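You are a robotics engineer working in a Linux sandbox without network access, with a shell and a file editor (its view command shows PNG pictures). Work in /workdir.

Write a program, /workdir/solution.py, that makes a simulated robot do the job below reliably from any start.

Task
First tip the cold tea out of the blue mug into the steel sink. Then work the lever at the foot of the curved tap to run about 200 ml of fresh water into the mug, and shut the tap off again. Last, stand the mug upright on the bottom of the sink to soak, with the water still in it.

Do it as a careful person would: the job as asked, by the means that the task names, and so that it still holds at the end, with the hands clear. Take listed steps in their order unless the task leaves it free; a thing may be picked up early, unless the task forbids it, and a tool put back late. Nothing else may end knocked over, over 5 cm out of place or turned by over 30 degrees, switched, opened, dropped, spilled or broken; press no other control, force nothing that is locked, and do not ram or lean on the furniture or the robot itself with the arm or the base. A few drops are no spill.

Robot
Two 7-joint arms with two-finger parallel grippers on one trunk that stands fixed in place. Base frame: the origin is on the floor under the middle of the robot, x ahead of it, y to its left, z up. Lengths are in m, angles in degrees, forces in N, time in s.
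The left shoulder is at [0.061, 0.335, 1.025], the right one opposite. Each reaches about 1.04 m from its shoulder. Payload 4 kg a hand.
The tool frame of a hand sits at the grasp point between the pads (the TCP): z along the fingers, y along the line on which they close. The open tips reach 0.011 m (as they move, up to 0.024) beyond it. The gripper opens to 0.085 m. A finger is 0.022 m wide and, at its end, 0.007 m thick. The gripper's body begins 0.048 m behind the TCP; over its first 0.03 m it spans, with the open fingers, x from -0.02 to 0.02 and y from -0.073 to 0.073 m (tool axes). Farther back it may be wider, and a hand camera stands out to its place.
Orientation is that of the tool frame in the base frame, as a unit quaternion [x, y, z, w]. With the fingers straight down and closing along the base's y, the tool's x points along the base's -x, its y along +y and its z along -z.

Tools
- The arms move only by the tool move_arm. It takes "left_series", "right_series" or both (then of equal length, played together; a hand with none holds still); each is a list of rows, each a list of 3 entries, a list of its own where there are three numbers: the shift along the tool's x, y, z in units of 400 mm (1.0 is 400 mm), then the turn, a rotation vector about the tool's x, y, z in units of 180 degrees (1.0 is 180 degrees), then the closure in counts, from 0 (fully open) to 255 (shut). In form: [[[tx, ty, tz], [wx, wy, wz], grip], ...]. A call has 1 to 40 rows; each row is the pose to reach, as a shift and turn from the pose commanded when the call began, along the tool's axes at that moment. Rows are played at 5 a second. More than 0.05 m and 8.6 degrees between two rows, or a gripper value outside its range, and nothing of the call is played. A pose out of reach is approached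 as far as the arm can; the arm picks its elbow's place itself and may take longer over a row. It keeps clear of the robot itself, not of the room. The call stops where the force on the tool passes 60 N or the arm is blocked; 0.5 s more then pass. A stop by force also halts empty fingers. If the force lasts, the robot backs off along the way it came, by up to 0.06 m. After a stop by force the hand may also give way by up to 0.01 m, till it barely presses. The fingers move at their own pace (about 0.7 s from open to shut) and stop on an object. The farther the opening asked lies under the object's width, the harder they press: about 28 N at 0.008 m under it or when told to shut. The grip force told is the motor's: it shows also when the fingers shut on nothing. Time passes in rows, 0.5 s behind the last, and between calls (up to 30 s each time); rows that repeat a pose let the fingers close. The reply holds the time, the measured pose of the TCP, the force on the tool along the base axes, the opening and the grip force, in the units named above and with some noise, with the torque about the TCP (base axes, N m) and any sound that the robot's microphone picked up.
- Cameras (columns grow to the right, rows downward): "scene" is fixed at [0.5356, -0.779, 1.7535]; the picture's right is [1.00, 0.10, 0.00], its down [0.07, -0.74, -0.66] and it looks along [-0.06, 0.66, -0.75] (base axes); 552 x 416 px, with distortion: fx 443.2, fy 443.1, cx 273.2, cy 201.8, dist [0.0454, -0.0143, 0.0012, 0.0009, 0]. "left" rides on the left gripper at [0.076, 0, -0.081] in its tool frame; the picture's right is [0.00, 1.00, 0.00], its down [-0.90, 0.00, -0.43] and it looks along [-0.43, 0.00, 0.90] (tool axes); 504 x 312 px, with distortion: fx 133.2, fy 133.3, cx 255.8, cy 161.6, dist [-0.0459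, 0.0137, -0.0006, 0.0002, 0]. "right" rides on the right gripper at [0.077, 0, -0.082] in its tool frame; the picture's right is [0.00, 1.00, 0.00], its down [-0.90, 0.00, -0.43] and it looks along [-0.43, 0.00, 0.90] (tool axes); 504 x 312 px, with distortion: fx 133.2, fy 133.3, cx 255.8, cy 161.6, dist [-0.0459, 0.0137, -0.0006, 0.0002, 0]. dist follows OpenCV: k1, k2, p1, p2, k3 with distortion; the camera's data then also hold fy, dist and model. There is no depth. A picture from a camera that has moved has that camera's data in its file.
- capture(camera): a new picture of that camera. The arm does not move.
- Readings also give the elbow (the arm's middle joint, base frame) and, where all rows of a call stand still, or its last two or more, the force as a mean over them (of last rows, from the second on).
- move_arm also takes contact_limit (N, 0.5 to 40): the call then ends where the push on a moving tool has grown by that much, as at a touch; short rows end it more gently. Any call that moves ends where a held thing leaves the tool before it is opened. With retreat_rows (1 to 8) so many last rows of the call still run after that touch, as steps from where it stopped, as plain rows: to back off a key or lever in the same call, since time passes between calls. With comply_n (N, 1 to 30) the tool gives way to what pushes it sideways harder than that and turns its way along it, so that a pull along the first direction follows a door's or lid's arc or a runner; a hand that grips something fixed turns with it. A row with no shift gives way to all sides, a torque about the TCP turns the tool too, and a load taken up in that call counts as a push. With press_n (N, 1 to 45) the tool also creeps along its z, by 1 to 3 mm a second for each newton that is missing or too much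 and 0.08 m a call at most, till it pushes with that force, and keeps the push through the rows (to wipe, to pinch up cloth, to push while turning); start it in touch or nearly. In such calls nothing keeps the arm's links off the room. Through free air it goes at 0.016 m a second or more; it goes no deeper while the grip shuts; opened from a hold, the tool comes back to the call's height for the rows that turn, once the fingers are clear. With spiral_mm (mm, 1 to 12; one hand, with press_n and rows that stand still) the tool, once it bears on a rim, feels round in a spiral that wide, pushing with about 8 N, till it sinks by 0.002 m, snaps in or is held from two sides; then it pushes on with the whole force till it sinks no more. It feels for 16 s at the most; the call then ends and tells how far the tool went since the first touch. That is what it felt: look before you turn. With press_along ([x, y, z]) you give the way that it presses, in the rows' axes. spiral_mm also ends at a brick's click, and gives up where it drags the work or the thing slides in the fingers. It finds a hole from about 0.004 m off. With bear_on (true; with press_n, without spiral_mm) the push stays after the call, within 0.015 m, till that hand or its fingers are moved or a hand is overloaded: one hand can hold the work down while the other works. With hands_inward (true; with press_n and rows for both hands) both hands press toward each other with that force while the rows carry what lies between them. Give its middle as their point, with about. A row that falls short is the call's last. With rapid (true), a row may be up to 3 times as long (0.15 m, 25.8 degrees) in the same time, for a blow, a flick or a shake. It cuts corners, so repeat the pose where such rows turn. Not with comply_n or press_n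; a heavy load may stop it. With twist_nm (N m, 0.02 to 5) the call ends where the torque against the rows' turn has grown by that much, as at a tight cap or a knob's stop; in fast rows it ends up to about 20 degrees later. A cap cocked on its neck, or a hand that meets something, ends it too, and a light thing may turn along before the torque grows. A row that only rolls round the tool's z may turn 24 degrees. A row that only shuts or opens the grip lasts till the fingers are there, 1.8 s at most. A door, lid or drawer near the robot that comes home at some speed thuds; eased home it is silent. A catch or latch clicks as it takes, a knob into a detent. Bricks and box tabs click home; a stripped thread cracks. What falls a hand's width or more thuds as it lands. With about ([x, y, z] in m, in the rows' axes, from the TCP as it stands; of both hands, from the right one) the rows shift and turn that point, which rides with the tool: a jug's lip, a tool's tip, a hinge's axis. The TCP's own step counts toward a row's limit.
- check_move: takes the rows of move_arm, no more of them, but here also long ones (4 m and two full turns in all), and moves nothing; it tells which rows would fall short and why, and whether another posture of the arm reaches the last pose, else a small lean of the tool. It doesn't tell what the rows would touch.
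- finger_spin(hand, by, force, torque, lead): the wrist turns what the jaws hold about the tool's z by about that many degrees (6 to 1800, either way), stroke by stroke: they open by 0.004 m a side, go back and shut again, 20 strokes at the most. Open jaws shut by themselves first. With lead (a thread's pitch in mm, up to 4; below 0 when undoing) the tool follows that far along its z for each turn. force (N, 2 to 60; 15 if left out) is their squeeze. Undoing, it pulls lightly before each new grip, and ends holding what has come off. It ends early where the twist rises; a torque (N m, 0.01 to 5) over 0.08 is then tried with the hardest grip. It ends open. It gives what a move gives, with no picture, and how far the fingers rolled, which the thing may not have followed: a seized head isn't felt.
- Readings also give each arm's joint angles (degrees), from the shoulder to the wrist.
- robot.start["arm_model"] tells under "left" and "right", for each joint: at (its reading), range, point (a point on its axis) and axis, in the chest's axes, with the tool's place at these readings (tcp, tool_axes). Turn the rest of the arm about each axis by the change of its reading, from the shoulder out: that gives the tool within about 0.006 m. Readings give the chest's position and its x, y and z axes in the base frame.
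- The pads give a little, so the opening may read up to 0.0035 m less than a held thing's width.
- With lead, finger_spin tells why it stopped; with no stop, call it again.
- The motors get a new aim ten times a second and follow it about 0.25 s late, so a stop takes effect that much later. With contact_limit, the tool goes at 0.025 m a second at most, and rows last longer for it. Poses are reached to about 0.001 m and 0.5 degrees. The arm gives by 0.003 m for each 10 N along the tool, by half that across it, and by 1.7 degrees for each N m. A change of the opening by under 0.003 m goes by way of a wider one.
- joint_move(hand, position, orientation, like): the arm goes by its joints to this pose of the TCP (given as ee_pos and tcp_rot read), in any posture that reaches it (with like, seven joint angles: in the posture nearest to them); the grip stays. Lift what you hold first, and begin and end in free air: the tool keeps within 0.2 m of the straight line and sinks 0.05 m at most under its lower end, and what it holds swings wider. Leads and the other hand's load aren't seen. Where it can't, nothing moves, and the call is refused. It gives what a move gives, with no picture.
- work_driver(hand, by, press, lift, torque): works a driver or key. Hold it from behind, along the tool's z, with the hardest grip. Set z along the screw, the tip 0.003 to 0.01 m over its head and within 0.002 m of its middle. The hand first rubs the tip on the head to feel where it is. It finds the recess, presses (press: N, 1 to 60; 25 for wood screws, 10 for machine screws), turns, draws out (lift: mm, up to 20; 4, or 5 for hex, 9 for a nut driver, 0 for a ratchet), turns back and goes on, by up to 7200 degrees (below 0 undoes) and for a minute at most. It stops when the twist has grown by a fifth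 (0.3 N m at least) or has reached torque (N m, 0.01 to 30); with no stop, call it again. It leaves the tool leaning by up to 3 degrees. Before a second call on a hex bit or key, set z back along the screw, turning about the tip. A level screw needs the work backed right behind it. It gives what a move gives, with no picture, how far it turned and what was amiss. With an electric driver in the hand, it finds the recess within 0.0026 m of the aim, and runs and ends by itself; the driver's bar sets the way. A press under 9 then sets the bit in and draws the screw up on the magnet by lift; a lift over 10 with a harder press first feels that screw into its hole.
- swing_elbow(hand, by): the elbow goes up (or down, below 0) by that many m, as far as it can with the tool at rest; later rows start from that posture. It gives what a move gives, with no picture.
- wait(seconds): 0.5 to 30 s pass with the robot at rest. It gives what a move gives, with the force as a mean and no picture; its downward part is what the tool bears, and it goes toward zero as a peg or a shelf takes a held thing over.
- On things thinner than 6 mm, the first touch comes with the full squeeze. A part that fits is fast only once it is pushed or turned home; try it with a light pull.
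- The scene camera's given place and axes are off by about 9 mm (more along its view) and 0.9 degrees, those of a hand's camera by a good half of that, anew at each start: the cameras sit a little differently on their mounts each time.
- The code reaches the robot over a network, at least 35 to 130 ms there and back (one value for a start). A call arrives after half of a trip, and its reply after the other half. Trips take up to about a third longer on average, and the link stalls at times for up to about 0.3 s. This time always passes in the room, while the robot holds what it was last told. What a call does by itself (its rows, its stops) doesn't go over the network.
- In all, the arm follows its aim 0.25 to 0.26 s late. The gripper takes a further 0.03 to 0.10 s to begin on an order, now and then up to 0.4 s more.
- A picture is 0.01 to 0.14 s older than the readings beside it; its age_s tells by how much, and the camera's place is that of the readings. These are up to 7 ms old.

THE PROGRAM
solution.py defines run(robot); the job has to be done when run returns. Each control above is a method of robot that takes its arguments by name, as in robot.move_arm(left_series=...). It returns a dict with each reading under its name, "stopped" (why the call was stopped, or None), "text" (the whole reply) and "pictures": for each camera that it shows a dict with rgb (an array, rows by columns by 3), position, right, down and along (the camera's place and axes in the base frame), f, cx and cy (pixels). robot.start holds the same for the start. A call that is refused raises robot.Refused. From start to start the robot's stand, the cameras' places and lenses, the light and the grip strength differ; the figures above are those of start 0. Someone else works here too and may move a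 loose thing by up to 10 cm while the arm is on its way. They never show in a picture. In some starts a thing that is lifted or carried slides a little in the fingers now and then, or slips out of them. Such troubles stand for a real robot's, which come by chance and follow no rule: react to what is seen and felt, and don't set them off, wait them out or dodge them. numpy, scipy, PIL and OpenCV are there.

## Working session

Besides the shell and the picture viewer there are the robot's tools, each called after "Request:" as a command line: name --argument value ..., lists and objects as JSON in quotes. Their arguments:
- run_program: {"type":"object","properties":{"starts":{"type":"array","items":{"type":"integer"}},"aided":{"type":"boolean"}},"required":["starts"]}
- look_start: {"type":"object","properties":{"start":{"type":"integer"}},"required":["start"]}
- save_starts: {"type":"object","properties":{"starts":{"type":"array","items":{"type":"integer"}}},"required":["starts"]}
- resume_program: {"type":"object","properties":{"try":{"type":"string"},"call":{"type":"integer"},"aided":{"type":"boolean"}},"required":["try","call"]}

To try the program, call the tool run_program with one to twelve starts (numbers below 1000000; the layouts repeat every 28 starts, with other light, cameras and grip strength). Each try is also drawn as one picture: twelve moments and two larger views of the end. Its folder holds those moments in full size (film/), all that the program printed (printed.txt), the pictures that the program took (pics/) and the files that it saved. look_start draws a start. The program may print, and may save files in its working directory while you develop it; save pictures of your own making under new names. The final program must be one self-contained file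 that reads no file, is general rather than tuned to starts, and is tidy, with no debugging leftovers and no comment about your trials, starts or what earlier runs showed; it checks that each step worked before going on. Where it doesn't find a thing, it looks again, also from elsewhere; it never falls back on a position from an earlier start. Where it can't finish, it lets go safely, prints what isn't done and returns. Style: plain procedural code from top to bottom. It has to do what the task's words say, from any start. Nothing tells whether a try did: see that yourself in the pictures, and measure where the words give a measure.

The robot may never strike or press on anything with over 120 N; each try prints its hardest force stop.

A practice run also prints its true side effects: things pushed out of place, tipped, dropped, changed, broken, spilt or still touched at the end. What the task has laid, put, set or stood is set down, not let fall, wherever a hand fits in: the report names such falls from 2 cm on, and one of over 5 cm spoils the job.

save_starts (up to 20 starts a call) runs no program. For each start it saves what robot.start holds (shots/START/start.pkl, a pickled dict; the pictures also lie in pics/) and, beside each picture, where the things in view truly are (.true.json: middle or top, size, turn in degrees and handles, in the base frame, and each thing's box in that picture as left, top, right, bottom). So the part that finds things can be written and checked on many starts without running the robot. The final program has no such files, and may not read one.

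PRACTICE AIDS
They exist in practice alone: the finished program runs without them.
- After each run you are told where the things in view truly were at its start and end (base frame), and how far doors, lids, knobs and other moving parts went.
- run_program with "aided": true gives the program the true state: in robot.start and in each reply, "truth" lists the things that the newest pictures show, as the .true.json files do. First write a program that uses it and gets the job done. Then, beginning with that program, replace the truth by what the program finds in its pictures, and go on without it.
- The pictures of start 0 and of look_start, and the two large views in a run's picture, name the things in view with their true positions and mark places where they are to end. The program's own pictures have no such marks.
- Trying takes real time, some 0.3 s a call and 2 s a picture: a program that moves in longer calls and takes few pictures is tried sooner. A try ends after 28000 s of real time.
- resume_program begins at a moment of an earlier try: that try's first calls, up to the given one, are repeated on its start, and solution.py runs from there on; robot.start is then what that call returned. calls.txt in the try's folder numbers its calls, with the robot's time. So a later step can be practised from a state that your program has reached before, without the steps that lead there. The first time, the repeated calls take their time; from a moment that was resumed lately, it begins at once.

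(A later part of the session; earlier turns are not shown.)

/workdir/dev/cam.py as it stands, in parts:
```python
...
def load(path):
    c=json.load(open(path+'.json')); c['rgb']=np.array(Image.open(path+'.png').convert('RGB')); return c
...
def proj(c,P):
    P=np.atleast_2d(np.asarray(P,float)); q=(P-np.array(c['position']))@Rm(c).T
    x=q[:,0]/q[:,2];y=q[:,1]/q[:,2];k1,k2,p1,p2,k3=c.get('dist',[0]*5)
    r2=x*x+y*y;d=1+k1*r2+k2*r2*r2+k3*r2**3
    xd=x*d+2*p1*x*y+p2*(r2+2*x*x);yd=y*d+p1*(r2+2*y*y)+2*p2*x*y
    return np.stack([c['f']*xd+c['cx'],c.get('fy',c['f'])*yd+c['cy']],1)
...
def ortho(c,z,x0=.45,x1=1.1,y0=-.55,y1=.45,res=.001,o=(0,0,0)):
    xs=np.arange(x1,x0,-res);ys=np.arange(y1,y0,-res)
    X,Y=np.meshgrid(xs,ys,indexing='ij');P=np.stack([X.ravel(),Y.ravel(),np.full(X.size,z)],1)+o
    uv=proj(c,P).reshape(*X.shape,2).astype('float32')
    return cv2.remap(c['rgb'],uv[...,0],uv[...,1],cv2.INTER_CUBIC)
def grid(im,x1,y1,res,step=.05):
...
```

Request:
run_program --starts '[1,3,10,23,0]' --aided true

```text
start 1: the program ran to its end; ended at 57 s after 33 calls; force stops 0; side effects: none; picture: runs/008_start1/film.png
truly, at the start (base frame, m): mug middle [0.72, -0.218, 0.946], turned -90.0 degrees; sink bowl top [0.805, 0.17, 0.731], turned -90.0 degrees; sponge middle [0.635, -0.6, 0.896]; used plastic cup middle [0.635, -0.785, 0.944], turned -90.0 degrees
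truly, at the end (base frame, m): mug middle [0.72, -0.218, 0.946], turned -90.0 degrees; sink bowl top [0.805, 0.17, 0.731], turned -90.0 degrees; tap lever middle [0.917, -0.021, 0.95], turned to 0.0 degrees (shut 0.0, open 28.0); tap spout middle [0.966, 0.048, 1.117], turned to 0.0 degrees (shut 0.0, open 85.0); spray trigger middle [0.895, -0.207, 1.127], turned to -0.0 degrees (shut 0.0, open 22.0); microfibre cloth middle [0.926, -0.161, 0.905]; printed tea towel middle [0.612, -0.088, 0.901]; spray bottle middle [0.91, -0.234, 1.024], turned -62.0 degrees; chopping board middle [0.731, -0.233, 0.891], turned -95.0 degrees; plastic cup middle [0.803, 0.476, 0.901], turned 5.0 degrees; plastic cup middle [0.683, 0.474, 0.901], turned -42.0 degrees; plastic cup middle [0.902, 0.479, 0.901], turned 52.0 degrees; washing-up liquid bottle middle [0.903, -0.327, 1.013], turned -67.0 degrees; soap bottle cap middle [0.903, -0.327, 1.143], turned -67.0 degrees; beer bottle middle [0.758, -0.343, 1.011], turned -65.0 degrees; bottle stopper middle [0.688, -0.335, 0.911], turned -92.0 degrees
truly, parts that move: tap spout turns from 0 (shut) to 85 (open) degrees: 0 at the start, 0 to 0 on the way, 0 at the end; tap lever turns from 0 (shut) to 28 (open) degrees: 0 at the start, 0 to 0 on the way, 0 at the end; spray trigger turns from 0 (shut) to 22 (open) degrees: -0 at the start, -0 to -0 on the way, -0 at the end

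start 3: the program ran to its end; ended at 53 s after 33 calls; force stops 0; side effects: none; picture: runs/008_start3/film.png
truly, at the start (base frame, m): mug middle [0.67, -0.268, 0.946], turned -90.0 degrees; sink bowl top [0.755, 0.12, 0.731], turned -90.0 degrees; plastic cup middle [0.532, 0.424, 0.901], turned -89.0 degrees; printed tea towel middle [0.562, -0.138, 0.901]; sponge middle [0.585, -0.65, 0.896]; tall plastic cup middle [0.597, 0.491, 0.911], turned 83.0 degrees; tall plastic cup middle [0.52, 0.522, 0.911], turned 36.0 degrees
truly, at the end (base frame, m): mug middle [0.67, -0.268, 0.946], turned -90.0 degrees; sink bowl top [0.755, 0.12, 0.731], turned -90.0 degrees; tap lever middle [0.867, -0.071, 0.95], turned to 0.0 degrees (shut 0.0, open 28.0); tap spout middle [0.916, -0.002, 1.117], turned to 0.0 degrees (shut 0.0, open 85.0); spray trigger middle [0.845, -0.257, 1.127], turned to -0.0 degrees (shut 0.0, open 22.0); microfibre cloth middle [0.876, -0.211, 0.905]; printed tea towel middle [0.562, -0.138, 0.901]; spray bottle middle [0.86, -0.284, 1.024], turned -62.0 degrees; chopping board middle [0.681, -0.283, 0.891], turned -95.0 degrees; plastic cup middle [0.753, 0.426, 0.901], turned 5.0 degrees; plastic cup middle [0.633, 0.424, 0.901], turned -42.0 degrees; plastic cup middle [0.852, 0.429, 0.901], turned 52.0 degrees; washing-up liquid bottle middle [0.853, -0.377, 1.013], turned -67.0 degrees; soap bottle cap middle [0.853, -0.377, 1.143], turned -67.0 degrees; beer bottle middle [0.708, -0.393, 1.011], turned -65.0 degrees; plastic cup middle [0.532, 0.424, 0.901], turned -89.0 degrees
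truly, parts that move: spray trigger turns from 0 (shut) to 22 (open) degrees: -0 at the start, -0 to -0 on the way, -0 at the end; tap spout turns from 0 (shut) to 85 (open) degrees: 0 at the start, 0 to 0 on the way, 0 at the end; tap lever turns from 0 (shut) to 28 (open) degrees: 0 at the start, 0 to 0 on the way, 0 at the end

start 10: the program ran to its end; ended at 54 s after 33 calls; force stops 0; side effects: none; picture: runs/008_start10/film.png
truly, at the start (base frame, m): mug middle [0.72, -0.218, 0.946], turned -90.0 degrees; sink bowl top [0.805, 0.17, 0.731], turned -90.0 degrees; printed tea towel middle [0.612, -0.088, 0.901]; plastic cup middle [0.582, 0.474, 0.901], turned -89.0 degrees
truly, at the end (base frame, m): mug middle [0.72, -0.218, 0.946], turned -90.0 degrees; sink bowl top [0.805, 0.17, 0.731], turned -90.0 degrees; tap lever middle [0.917, -0.021, 0.95], turned to 0.0 degrees (shut 0.0, open 28.0); tap spout middle [0.966, 0.048, 1.117], turned to 0.0 degrees (shut 0.0, open 85.0); spray trigger middle [0.895, -0.207, 1.127], turned to -0.0 degrees (shut 0.0, open 22.0); microfibre cloth middle [0.926, -0.161, 0.905]; printed tea towel middle [0.612, -0.088, 0.901]; spray bottle middle [0.91, -0.234, 1.024], turned -62.0 degrees; chopping board middle [0.731, -0.233, 0.891], turned -95.0 degrees; plastic cup middle [0.803, 0.476, 0.901], turned 5.0 degrees; plastic cup middle [0.683, 0.474, 0.901], turned -42.0 degrees; plastic cup middle [0.902, 0.479, 0.901], turned 52.0 degrees; washing-up liquid bottle middle [0.903, -0.327, 1.013], turned -67.0 degrees; soap bottle cap middle [0.903, -0.327, 1.143], turned -67.0 degrees; beer bottle middle [0.758, -0.343, 1.011], turned -65.0 degrees; bottle stopper middle [0.688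, -0.335, 0.911], turned -92.0 degrees
truly, parts that move: tap spout turns from 0 (shut) to 85 (open) degrees: 0 at the start, 0 to 0 on the way, 0 at the end; tap lever turns from 0 (shut) to 28 (open) degrees: 0 at the start, 0 to 0 on the way, 0 at the end; spray trigger turns from 0 (shut) to 22 (open) degrees: -0 at the start, -0 to -0 on the way, -0 at the end

start 23: the program ran to its end; ended at 54 s after 33 calls; force stops 0; side effects: none; picture: runs/008_start23/film.png
truly, at the start (base frame, m): mug middle [0.67, -0.218, 0.946], turned -90.0 degrees; sink bowl top [0.755, 0.17, 0.731], turned -90.0 degrees; sponge middle [0.585, -0.6, 0.896]; used plastic cup middle [0.585, -0.785, 0.944], turned -90.0 degrees; plastic cup middle [0.532, 0.474, 0.901], turned -89.0 degrees; used plastic cup middle [0.65, -0.705, 0.944], turned -90.0 degrees; sink plug middle [0.67, -0.6, 0.898], turned -90.0 degrees; plastic cup middle [0.633, 0.474, 0.901], turned -42.0 degrees; printed tea towel middle [0.562, -0.088, 0.901]; bottle stopper middle [0.638, -0.335, 0.911], turned -92.0 degrees
truly, at the end (base frame, m): mug middle [0.67, -0.218, 0.946], turned -90.0 degrees; sink bowl top [0.755, 0.17, 0.731], turned -90.0 degrees; tap lever middle [0.867, -0.021, 0.95], turned to 0.0 degrees (shut 0.0, open 28.0); tap spout middle [0.916, 0.048, 1.117], turned to 0.0 degrees (shut 0.0, open 85.0); spray trigger middle [0.845, -0.207, 1.127], turned to -0.0 degrees (shut 0.0, open 22.0); microfibre cloth middle [0.876, -0.161, 0.905]; printed tea towel middle [0.562, -0.088, 0.901]; spray bottle middle [0.86, -0.234, 1.024], turned -62.0 degrees; chopping board middle [0.681, -0.233, 0.891], turned -95.0 degrees; plastic cup middle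 [0.753, 0.476, 0.901], turned 5.0 degrees; plastic cup middle [0.633, 0.474, 0.901], turned -42.0 degrees; plastic cup middle [0.852, 0.479, 0.901], turned 52.0 degrees; washing-up liquid bottle middle [0.853, -0.327, 1.013], turned -67.0 degrees; soap bottle cap middle [0.853, -0.327, 1.143], turned -67.0 degrees; beer bottle middle [0.708, -0.343, 1.011], turned -65.0 degrees; plastic cup middle [0.532, 0.474, 0.901], turned -89.0 degrees
truly, parts that move: tap spout turns from 0 (shut) to 85 (open) degrees: 0 at the start, 0 to 0 on the way, 0 at the end; tap lever turns from 0 (shut) to 28 (open) degrees: 0 at the start, 0 to 0 on the way, 0 at the end; spray trigger turns from 0 (shut) to 22 (open) degrees: -0 at the start, -0 to -0 on the way, -0 at the end

start 0: the program ran to its end; ended at 52 s after 33 calls; force stops 0; side effects: none; picture: runs/008_start0/film.png
truly, at the start (base frame, m): mug middle [0.67, -0.268, 0.946], turned -90.0 degrees; sink bowl top [0.755, 0.12, 0.731], turned -90.0 degrees; sponge middle [0.585, -0.65, 0.896]; plastic cup middle [0.532, 0.424, 0.901], turned -89.0 degrees; printed tea towel middle [0.562, -0.138, 0.901]; used plastic cup middle [0.585, -0.835, 0.944], turned -90.0 degrees
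truly, at the end (base frame, m): mug middle [0.67, -0.268, 0.946], turned -90.0 degrees; sink bowl top [0.755, 0.12, 0.731], turned -90.0 degrees; tap lever middle [0.867, -0.071, 0.95], turned to 0.0 degrees (shut 0.0, open 28.0); tap spout middle [0.916, -0.002, 1.117], turned to 0.0 degrees (shut 0.0, open 85.0); spray trigger middle [0.845, -0.257, 1.127], turned to -0.0 degrees (shut 0.0, open 22.0); microfibre cloth middle [0.876, -0.211, 0.905]; printed tea towel middle [0.562, -0.138, 0.901]; spray bottle middle [0.86, -0.284, 1.024], turned -62.0 degrees; chopping board middle [0.681, -0.283, 0.891], turned -95.0 degrees; plastic cup middle [0.753, 0.426, 0.901], turned 5.0 degrees; plastic cup middle [0.633, 0.424, 0.901], turned -42.0 degrees; plastic cup middle [0.852, 0.429, 0.901], turned 52.0 degrees; washing-up liquid bottle middle [0.853, -0.377, 1.013], turned -67.0 degrees; soap bottle cap middle [0.853, -0.377, 1.143], turned -67.0 degrees; beer bottle middle [0.708, -0.393, 1.011], turned -65.0 degrees; plastic cup middle [0.731, 0.499, 0.901], turned 177.0 degrees
truly, parts that move: spray trigger turns from 0 (shut) to 22 (open) degrees: -0 at the start, -0 to -0 on the way, -0 at the end; tap spout turns from 0 (shut) to 85 (open) degrees: 0 at the start, 0 to 0 on the way, 0 at the end; tap lever turns from 0 (shut) to 28 (open) degrees: 0 at the start, 0 to 0 on the way, 0 at the end
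```

```bash
cd /workdir; cat > /tmp/a.py <<'E'
import sys;sys.path.insert(0,'/workdir/dev')
from cam import *
for s in (1,3):
    o,S=pickle.load(open(f'runs/008_start{s}/shots.pkl','rb'))
    for c in S[2:]: print(c['tag'],c['joints'],c['elbow'])
o,S=pickle.load(open(f'runs/008_start1/shots.pkl','rb'))
ims=[c['rgb'] for c in S[2:]]+[S[0]['rgb']]
Image.fromarray(np.vstack([np.hstack(ims[i:i+3]) for i in range(0,12,3)])).save('/tmp/v.png')
E
python3 /tmp/a.py
```

```text
R1 [32.0, -18.1, 53.3, 95.2, -19.6, 65.4, 52.2] [-0.0415, -0.3988, 1.4267]
L1 [47.1, 0.2, -5.2, 91.0, 38.7, 63.4, -61.9] [0.067, 0.3337, 1.4472]
L2 [16.0, 24.1, 12.3, 73.4, 127.1, -61.0, -106.0] [0.2273, 0.2881, 1.4068]
L3 [1.3, 39.4, 1.7, 87.8, 88.1, -44.7, -61.7] [0.3285, 0.3291, 1.3502]
L4 [21.2, 39.3, 19.5, 107.1, 27.0, -40.5, -28.4] [0.3105, 0.2386, 1.3481]
L5 [27.8, 36.5, 15.4, 69.5, 120.1, -51.5, -103.4] [0.2869, 0.2169, 1.3627]
L6 [29.7, 43.3, 10.4, 70.7, 111.2, -41.6, -95.3] [0.3141, 0.1902, 1.3309]
L7 [19.9, 43.9, 18.8, 103.0, 28.1, -39.8, -29.6] [0.3345, 0.2371, 1.3266]
R2 [40.4, 24.1, 39.9, 73.8, -37.4, 46.7, 32.4] [0.1999, -0.2202, 1.4054]
R3 [24.7, 41.3, 29.9, 58.2, -51.3, 50.4, 48.3] [0.3187, -0.2154, 1.3389]
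R4 [55.6, 56.7, 70.3, 50.3, -40.9, 54.0, -16.7] [0.2696, -0.0433, 1.2512]
R1 [31.8, -18.1, 53.4, 95.3, -20.0, 65.3, 52.6] [-0.0447, -0.4019, 1.428]
L1 [33.3, 0.7, -19.2, 90.4, 38.9, 63.9, -62.3] [0.0648, 0.3308, 1.4445]
L2 [22.4, 18.8, 10.0, 81.4, 129.7, -53.2, -110.3] [0.1882, 0.2835, 1.4221]
L3 [4.4, 34.5, -3.1, 97.2, 79.5, -37.8, -53.4] [0.2976, 0.3179, 1.3721]
L4 [30.7, 36.6, 21.3, 114.8, 15.6, -42.2, -21.3] [0.2807, 0.2063, 1.3628]
L5 [39.3, 33.1, 21.9, 77.3, 116.1, -46.6, -103.6] [0.2422, 0.1887, 1.3768]
L6 [39.8, 41.4, 15.8, 75.4, 105.5, -38.0, -94.7] [0.2774, 0.1563, 1.3393]
L7 [33.5, 41.8, 26.9, 110.9, 19.3, -41.9, -28.8] [0.2999, 0.1793, 1.3347]
R2 [40.8, 14.9, 39.9, 86.4, -34.9, 42.9, 37.1] [0.1483, -0.2623, 1.4295]
R3 [22.2, 32.7, 27.2, 73.0, -53.2, 46.8, 58.7] [0.2758, -0.2508, 1.3795]
R4 [63.4, 49.3, 71.9, 70.4, -41.0, 44.9, -6.7] [0.2125, -0.0422, 1.2963]
```

View /tmp/v.png

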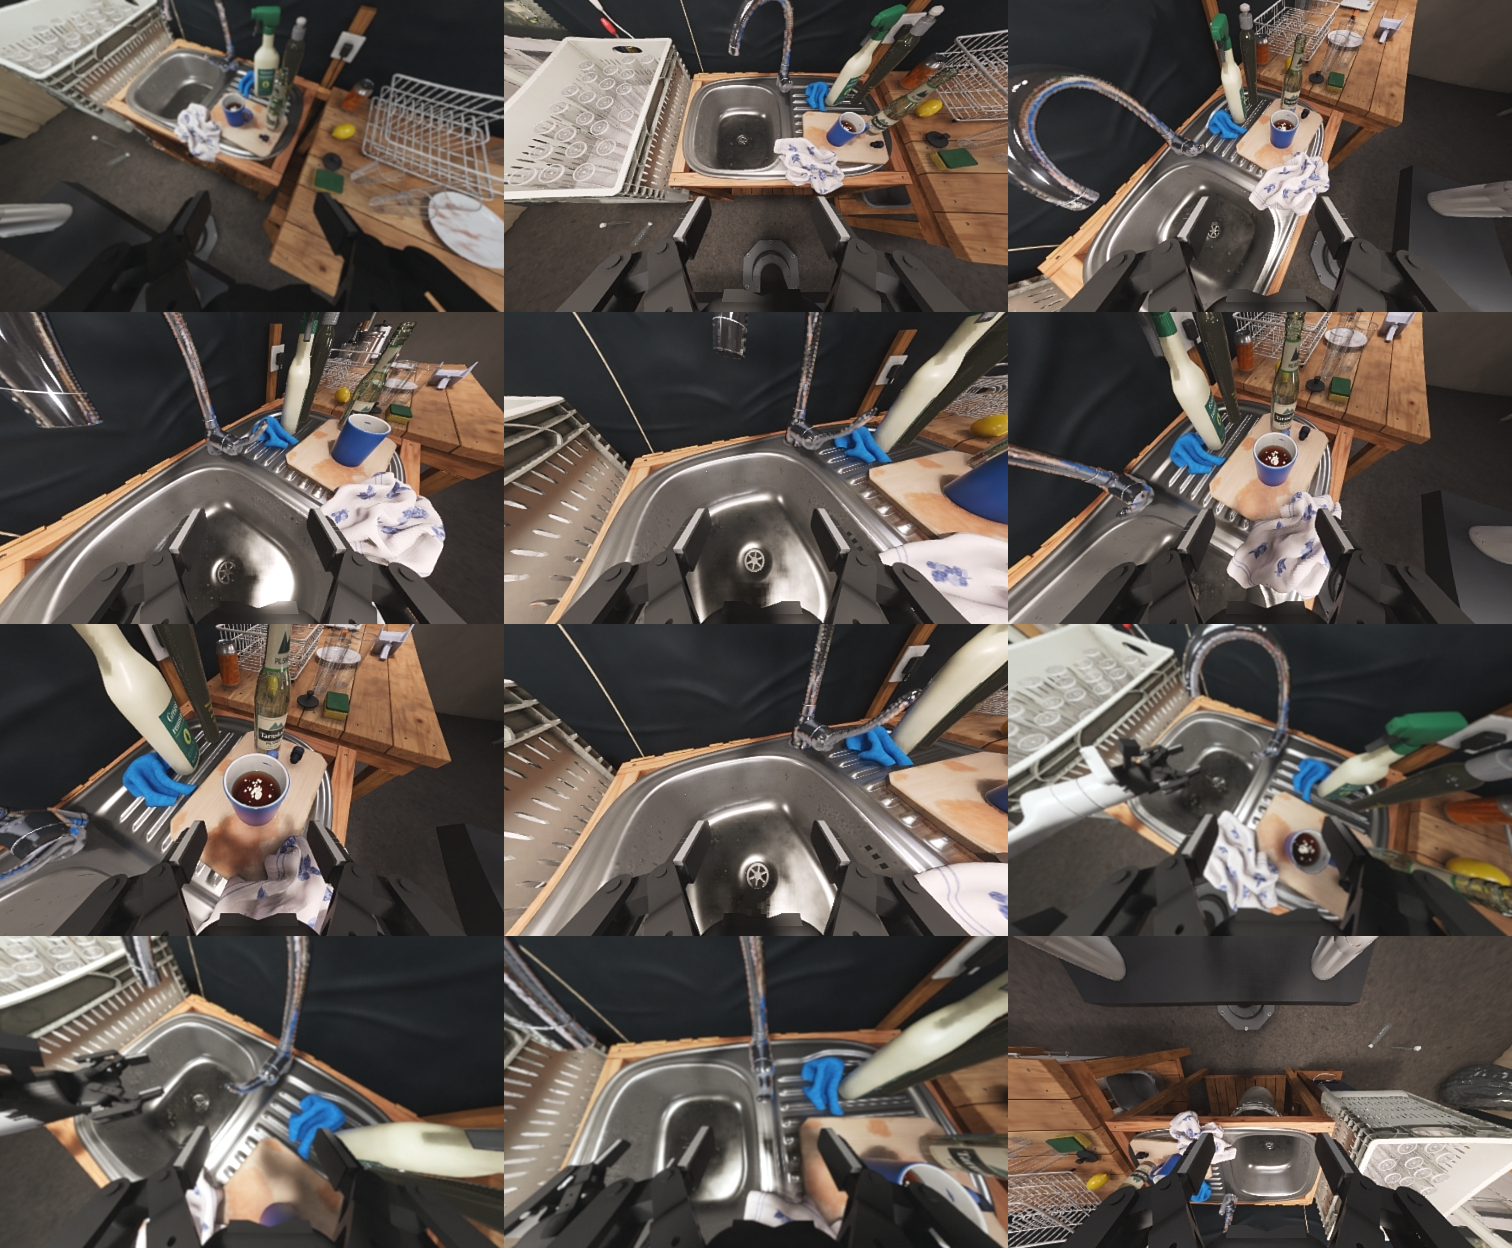

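```bash
cd /workdir; cat > dev/data.py <<'E'
import pickle,glob,numpy as np
def runs():
    return {int(f.split('start')[1].split('/')[0]):pickle.load(open(f,'rb')) for f in sorted(glob.glob('/workdir/runs/008_*/shots.pkl'))}
E
cat > /tmp/a.py <<'E'
import sys;sys.path.insert(0,'/workdir/dev')
from cam import *
from data import *
from scipy.spatial.transform import Rotation as Ro
from PIL import ImageDraw
D=runs()
W=Image.new('RGB',(660*3,480*2))
for i,(s,h) in enumerate([(1,'left'),(3,'left'),(10,'left'),(23,'left'),(0,'left'),(23,'right')]):
    S=[c for c in D[s][1] if c['hand']==h]
    g=np.array([c['rgb'].max(2) for c in S]).astype(float)
    m=np.sort(g,0)[-2]
    im=Image.fromarray((255*(m/255)**.7).astype('uint8')).convert('RGB').crop((146,152,366,312)).resize((660,480),Image.BICUBIC)
    d=ImageDraw.Draw(im);c=S[1];R=Ro.from_quat(c['quat'])
    for sg in (1,-1):
        P=np.array([[.011,.0425,-.0265],[.011,.0425,.011],[-.011,.0425,.011],[-.011,.0425,-.0265],[.011,.0425,-.0265]])*[1,sg,1]
        uv=(proj(c,R.apply(P)+c['tcp'])-[146,152]+.5)*3; d.line([tuple(p) for p in uv],fill='red')
    uv=(proj(c,R.apply([[.02,-.015,-.048],[.02,.015,-.048]])+c['tcp'])-[146,152]+.5)*3; d.line([tuple(p) for p in uv],fill='red')
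    W.paste(im,(i%3*660,i//3*480))
    print(np.array([Ro.from_quat(c['quat']).inv().apply(np.array(c['position'])-c['tcp']) for c in S]).std(0), np.array([Ro.from_quat(c['quat']).inv().apply(np.array(c['position'])-c['tcp']) for c in S]).mean(0))
W.save('/tmp/v.png')
E
python3 /tmp/a.py
```

```text
[0.00027504 0.00022563 0.00013927] [ 0.07715689  0.0002698  -0.08179824]
[0.00025003 0.00035772 0.00021368] [ 0.07726801  0.00012624 -0.08135724]
[0.00043238 0.00035312 0.00018507] [ 0.07725105 -0.00028616 -0.0817287 ]
[0.00036582 0.00019457 0.00023371] [ 7.73111720e-02 -8.25377881e-05 -8.14136787e-02]
[0.00025641 0.00021861 0.00013941] [ 0.07658675  0.00010762 -0.08117162]
[3.30915012e-04 8.38253107e-05 2.37721676e-04] [ 0.07731771  0.00010743 -0.08166983]
```

View /tmp/v.png

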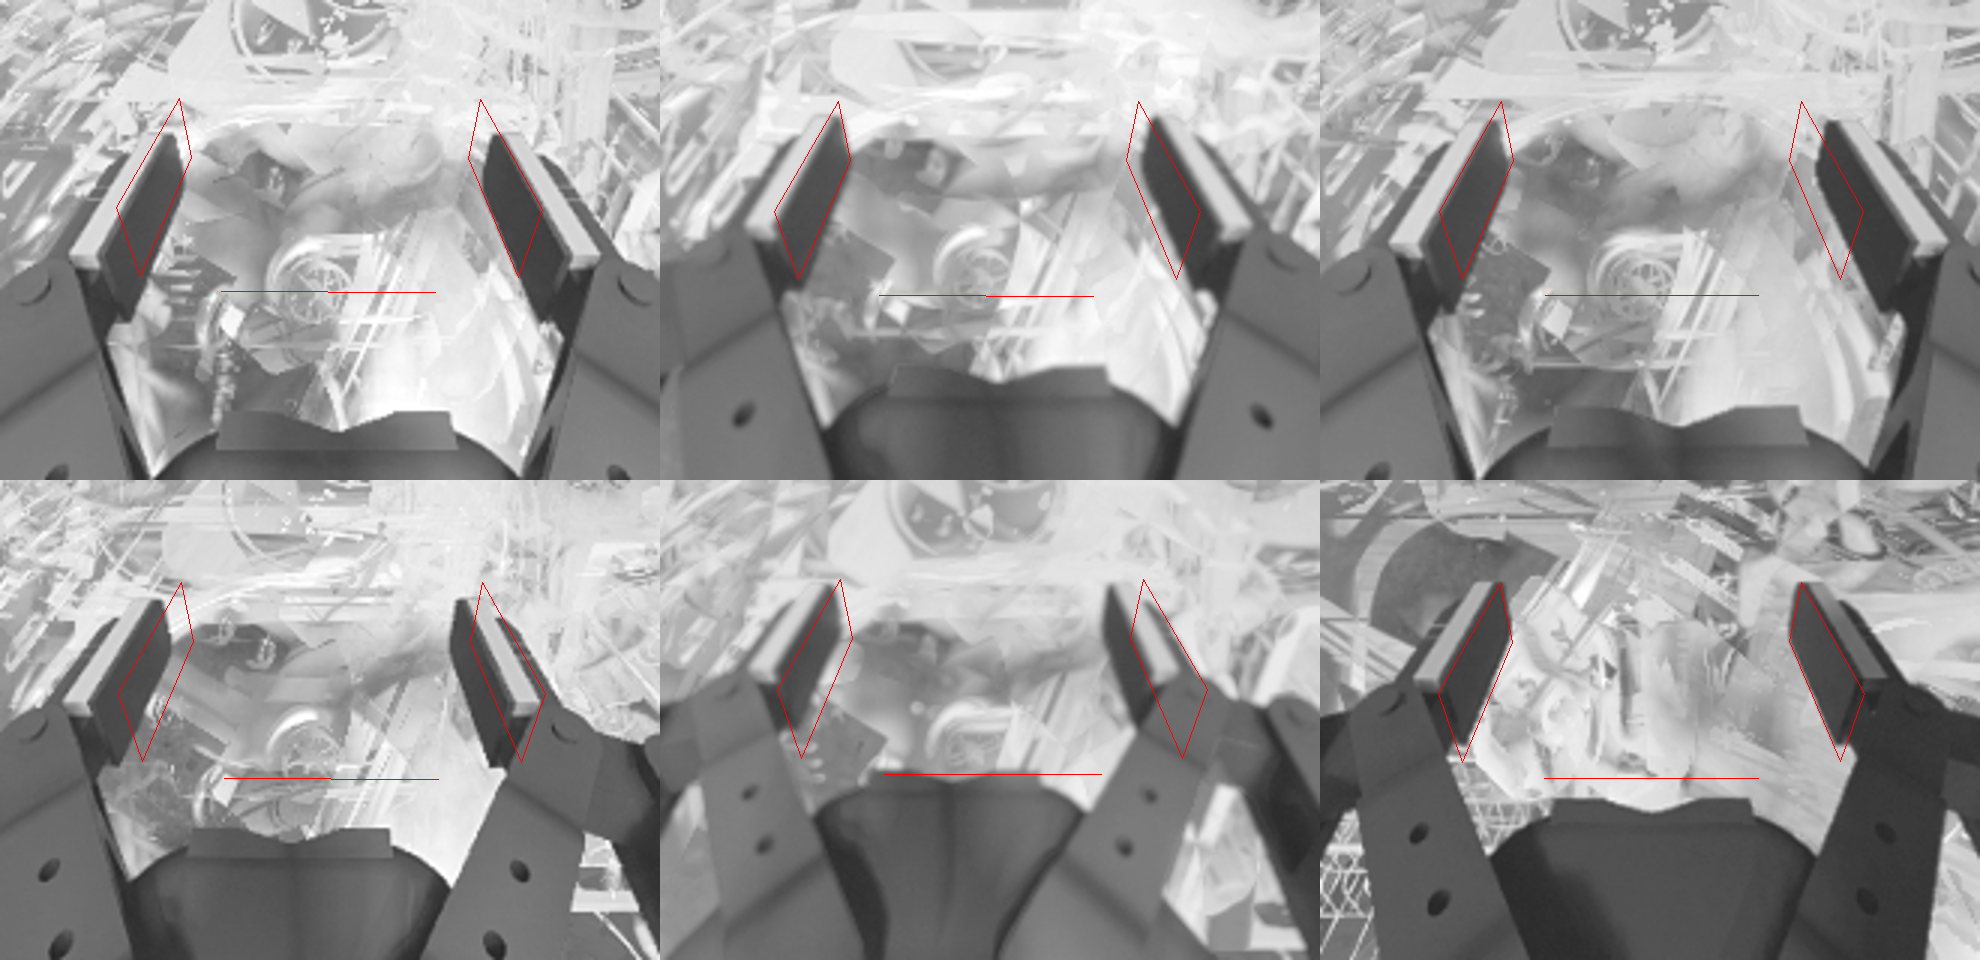

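```bash
cd /workdir; cat > dev/vis.py <<'E'
import cv2
import numpy as np
from scipy.ndimage import map_coordinates
from scipy.optimize import least_squares
from scipy.spatial.transform import Rotation as Ro

def project(pic, points, mount):
    """Pixels of base-frame points; mount is the camera's error (shift, turn) in its own axes."""
    axes = np.array([pic["right"], pic["down"], pic["along"]])
    q = Ro.from_rotvec(mount[3:]).inv().apply(((points - pic["position"]) @ axes.T - mount[:3]).reshape(-1, 3))
    q = q.reshape(np.shape(points))
    depth = np.maximum(q[..., 2], 0.01)
    x, y = np.clip(q[..., 0] / depth, -3, 3), np.clip(q[..., 1] / depth, -3, 3)
    k1, k2, p1, p2, k3 = pic["dist"]
    r2 = x * x + y * y
    gain = 1 + r2 * (k1 + r2 * (k2 + r2 * k3))
    u = pic["f"] * (x * gain + 2 * p1 * x * y + p2 * (r2 + 2 * x * x)) + pic["cx"]
    v = pic["fy"] * (y * gain + p1 * (r2 + 2 * y * y) + 2 * p2 * x * y) + pic["cy"]
    return np.stack([u, v], -1)

def sample(image, uv):
    return map_coordinates(image, [uv[..., 1], uv[..., 0]], order=1, cval=np.nan)

def seek(image, uv, normal, reach):
    """How far along each normal the image rises most steeply, and how steeply."""
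    steps = np.arange(-reach - 1, reach + 1.01, 0.5)
    profile = sample(image, uv[:, None] + steps[:, None] * normal[:, None])
    rise = np.nan_to_num(profile[:, 2:] - profile[:, :-2], nan=0.0)
    best = np.argmax(rise[:, 1:-1], 1) + 1
    a, b, c = (rise[np.arange(len(uv)), best + k] for k in (-1, 0, 1))
    peak = (b >= a) & (b >= c) & np.isfinite(profile).all(1)
    return steps[best + 1] + 0.25 * (a - c) / np.minimum(a - 2 * b + c, -1e-9) * peak, b * peak

def outline(corners, spacing):
    """Points along a polyline, each with a second point a little farther on."""
    corners = np.asarray(corners, float)
    pairs = []
    for a, b in zip(corners[:-1], corners[1:]):
        length = np.linalg.norm(b - a)
        n = max(1, round(length / spacing))
        for t in (np.arange(n) + 0.5) / n:
            pairs.append([a + t * (b - a), a + (t + 0.001 / length) * (b - a)])
    return np.array(pairs)

def left_normals(uv):
    d = uv[..., 1, :] - uv[..., 0, :]
    return np.stack([d[..., 1], -d[..., 0]], -1) / np.maximum(np.linalg.norm(d, axis=-1, keepdims=True), 1e-9)
E
cat > dev/pads.py <<'E'
import sys;sys.path.insert(0,'/workdir/dev')
from vis import *
from data import *
from PIL import Image,ImageDraw
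PAD=np.array([[.011,.0425,-.024],[.011,.0425,.011],[-.011,.0425,.011],[-.011,.0425,-.024]])
def model():
    return np.concatenate([outline(PAD*[1,-1,1],.002),outline(PAD[::-1],.002)])
def calib(S,M=None,rot=False):
    M=model() if M is None else M
    g=np.array([c['rgb'].max(2) for c in S]).astype(float)
    im=np.log(cv2.GaussianBlur(g.mean(0),(0,0),.7)+10)
    c=S[1];P=Ro.from_quat(c['quat']).apply(M.reshape(-1,3)).reshape(M.shape)+c['tcp']
    A=np.array([c['right'],c['down'],c['along']])
    r=np.arange(-.015,.0151,.0015);T=np.stack(np.meshgrid(r,r,r),-1).reshape(-1,3)
    uv=project(c,P[None]-(T@A)[:,None,None],np.zeros(6));n=left_normals(uv)
    sc=np.nan_to_num(sample(im,uv[...,0,:]+1.5*n)-sample(im,uv[...,0,:]-1.5*n)).clip(-1,.7).mean(1)
    m=np.r_[T[sc.argmax()],0,0,0]
    for reach in (3,2,2):
        uv=project(c,P,m);n=left_normals(uv);d,s=seek(im,uv[:,0],n,reach);t=uv[:,0]+d[:,None]*n;ok=s>.04
        f=lambda m:np.r_[((project(c,P[:,0],m)-t)*n).sum(1)[ok],m[3:]*(2000 if not rot else 200)]
        r=least_squares(f,m,loss='soft_l1',f_scale=.4,x_scale=.003);m=r.x
    return m,im,c,P,sc.max(),np.abs(r.fun[:-3]).mean(),ok.mean()
if __name__=='__main__':
    D=runs();W=Image.new('RGB',(660*3,480*2));out={};k=0
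    for s in D:
        for h in ('left','right'):
            S=[c for c in D[s][1] if c['hand']==h]
            m,im,c,P,*q=calib(S);print(s,h,(m*1000).round(1),np.round(q,2),(calib(S[:3])[0][:3]*1000).round(1));out[s,h]=m
            if k<6:
                I=Image.fromarray((255*(np.exp(im)/265)**.7).astype('uint8')).convert('RGB').crop((146,152,366,312)).resize((660,480),Image.BICUBIC);d=ImageDraw.Draw(I)
                for p in (project(c,P[:,0],m)-[146,152]+.5)*3: d.ellipse((p[0]-1,p[1]-1,p[0]+1,p[1]+1),fill='red')
                W.paste(I,(k%3*660,k//3*480));k+=1
    W.save('/tmp/v.png');pickle.dump(out,open('/workdir/dev/mounts.pkl','wb'))
E
python3 dev/pads.py
```

```text
0 left [ 6.5 -1.1 -9.8  0.  -0.  -0. ] [0.59 0.29 0.96] [ 6.5 -1.1 -9.6]
0 right [-2.7  5.5 -2.6  0.   0.  -0. ] [0.63 0.2  0.96] [-2.7  5.5 -2.4]
1 left [-0.9 -5.1  7.9  0.   0.   0. ] [0.62 0.3  0.96] [-0.9 -5.   7.7]
1 right [-4.9 -0.4 12.3  0.  -0.  -0.1] [0.6  0.32 0.97] [-4.8 -0.3 12.5]
10 left [-2.9 -0.2 11.7  0.   0.   0. ] [0.64 0.24 0.96] [-2.9 -0.1 11.6]
10 right [-1.4  4.2 -9.9 -0.   0.  -0. ] [0.62 0.23 0.97] [-1.3  4.3 -9.6]
23 left [ 6.3 -2.1 -0.5  0.   0.   0. ] [0.64 0.34 0.98] [ 6.3 -2.1 -0.4]
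23 right [ 0.1  2.9 -0.9 -0.   0.  -0. ] [0.63 0.29 0.96] [ 0.2  2.9 -0.7]
3 left [-2.2 -1.2  4.8 -0.  -0.   0. ] [0.57 0.22 0.99] [-2.2 -1.   4.6]
3 right [-2.  -2.5  2.4 -0.   0.   0. ] [0.62 0.34 0.96] [-2.  -2.5  2.5]
```

View /tmp/v.png

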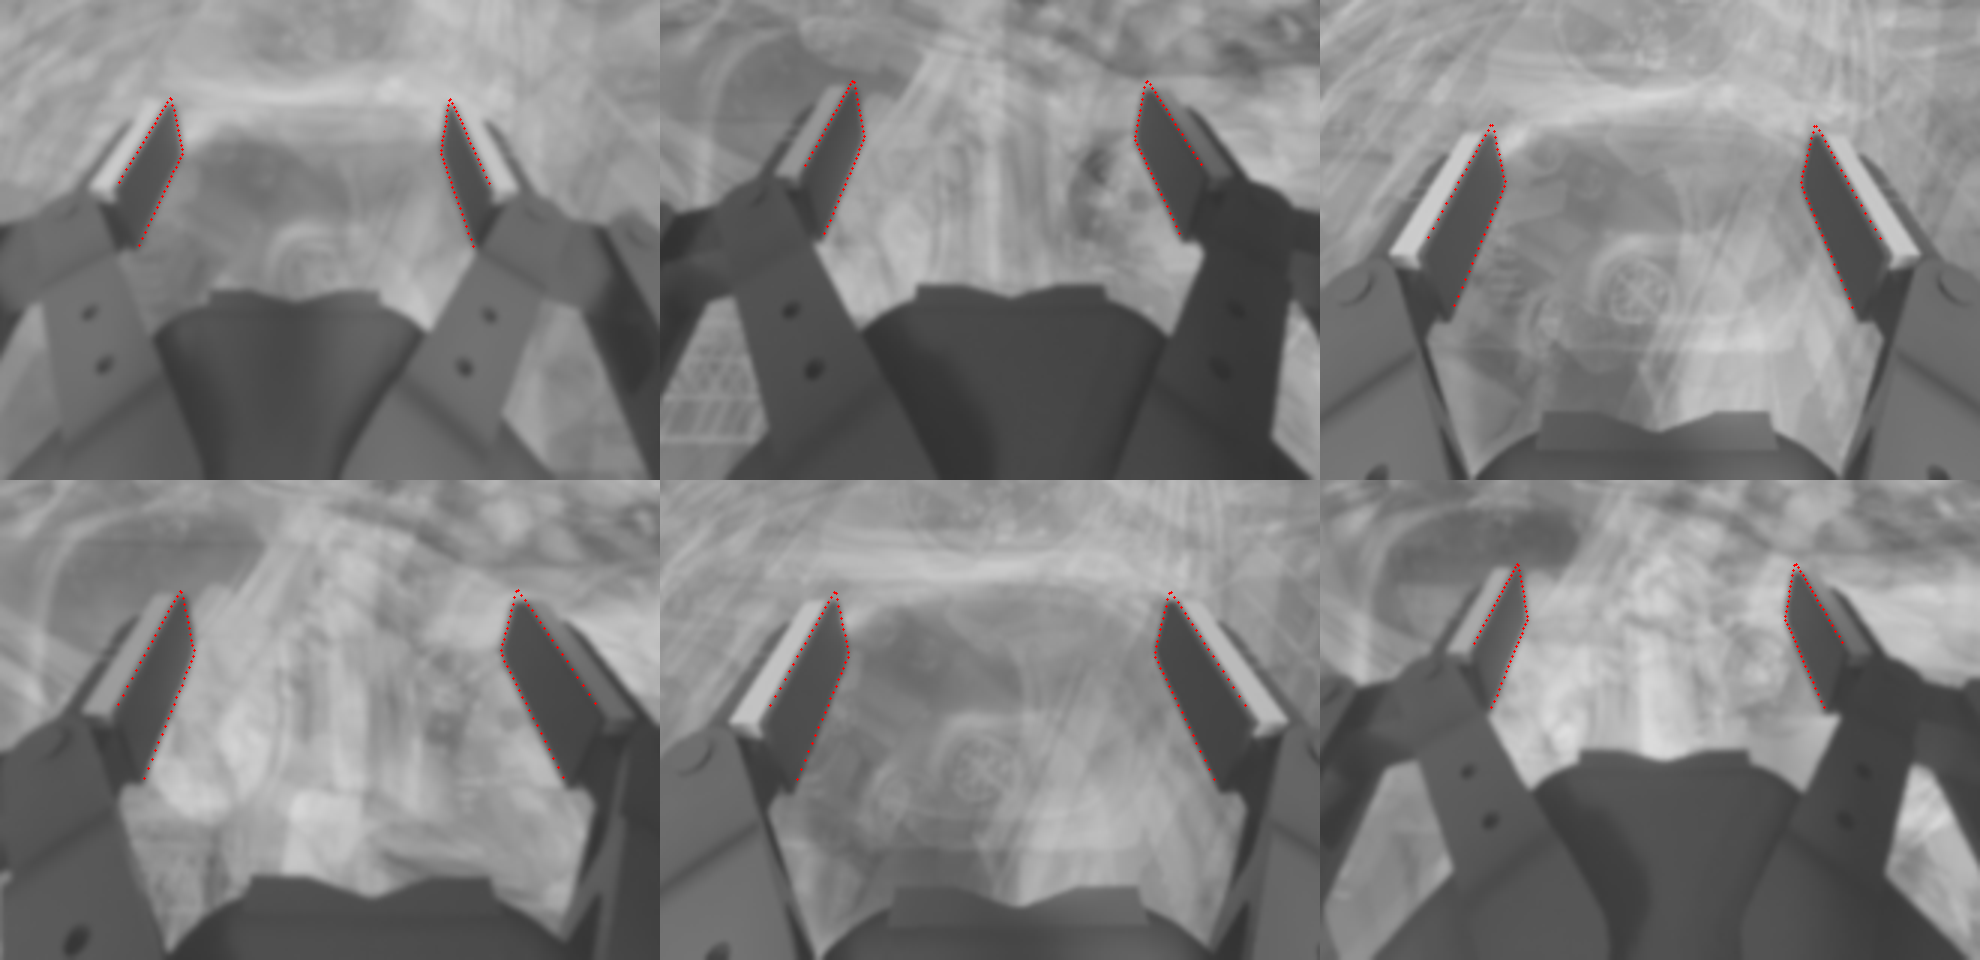

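```bash
cd /workdir; cat >> dev/data.py <<'E'
from scipy.spatial.transform import Rotation as Ro
def fixed(c,m,o=0):
    A=np.array([c['right'],c['down'],c['along']]);B=Ro.from_rotvec(m[3:]).as_matrix().T@A
    return dict(c,position=np.array(c['position'])+m[:3]@A-o,right=B[0],down=B[1],along=B[2])
def views(f='/workdir/dev/mounts.pkl'):
    D=runs();M=pickle.load(open(f,'rb'))
    return {(s,c['tag'] if c['tag']!='start' else 'start'+c['hand']):fixed(c,M[s,c['hand']],D[s][0]) for s in D for c in D[s][1]}
E
cat > /tmp/a.py <<'E'
import sys;sys.path.insert(0,'/workdir/dev')
from cam import *
from data import *
V=views()
def av(tag,z=.884): return np.mean([ortho(V[s,tag],z) for s in (1,3,10,23,0)],0).astype('uint8')
ims=[grid(av(t),1.1,.45,.001) for t in ['L1','L2','L4','R4']]
Image.fromarray(np.vstack([np.hstack(ims[:2]),np.hstack(ims[2:])])).save('/tmp/v.png')
E
python3 /tmp/a.py
```

```text
(no output)
```

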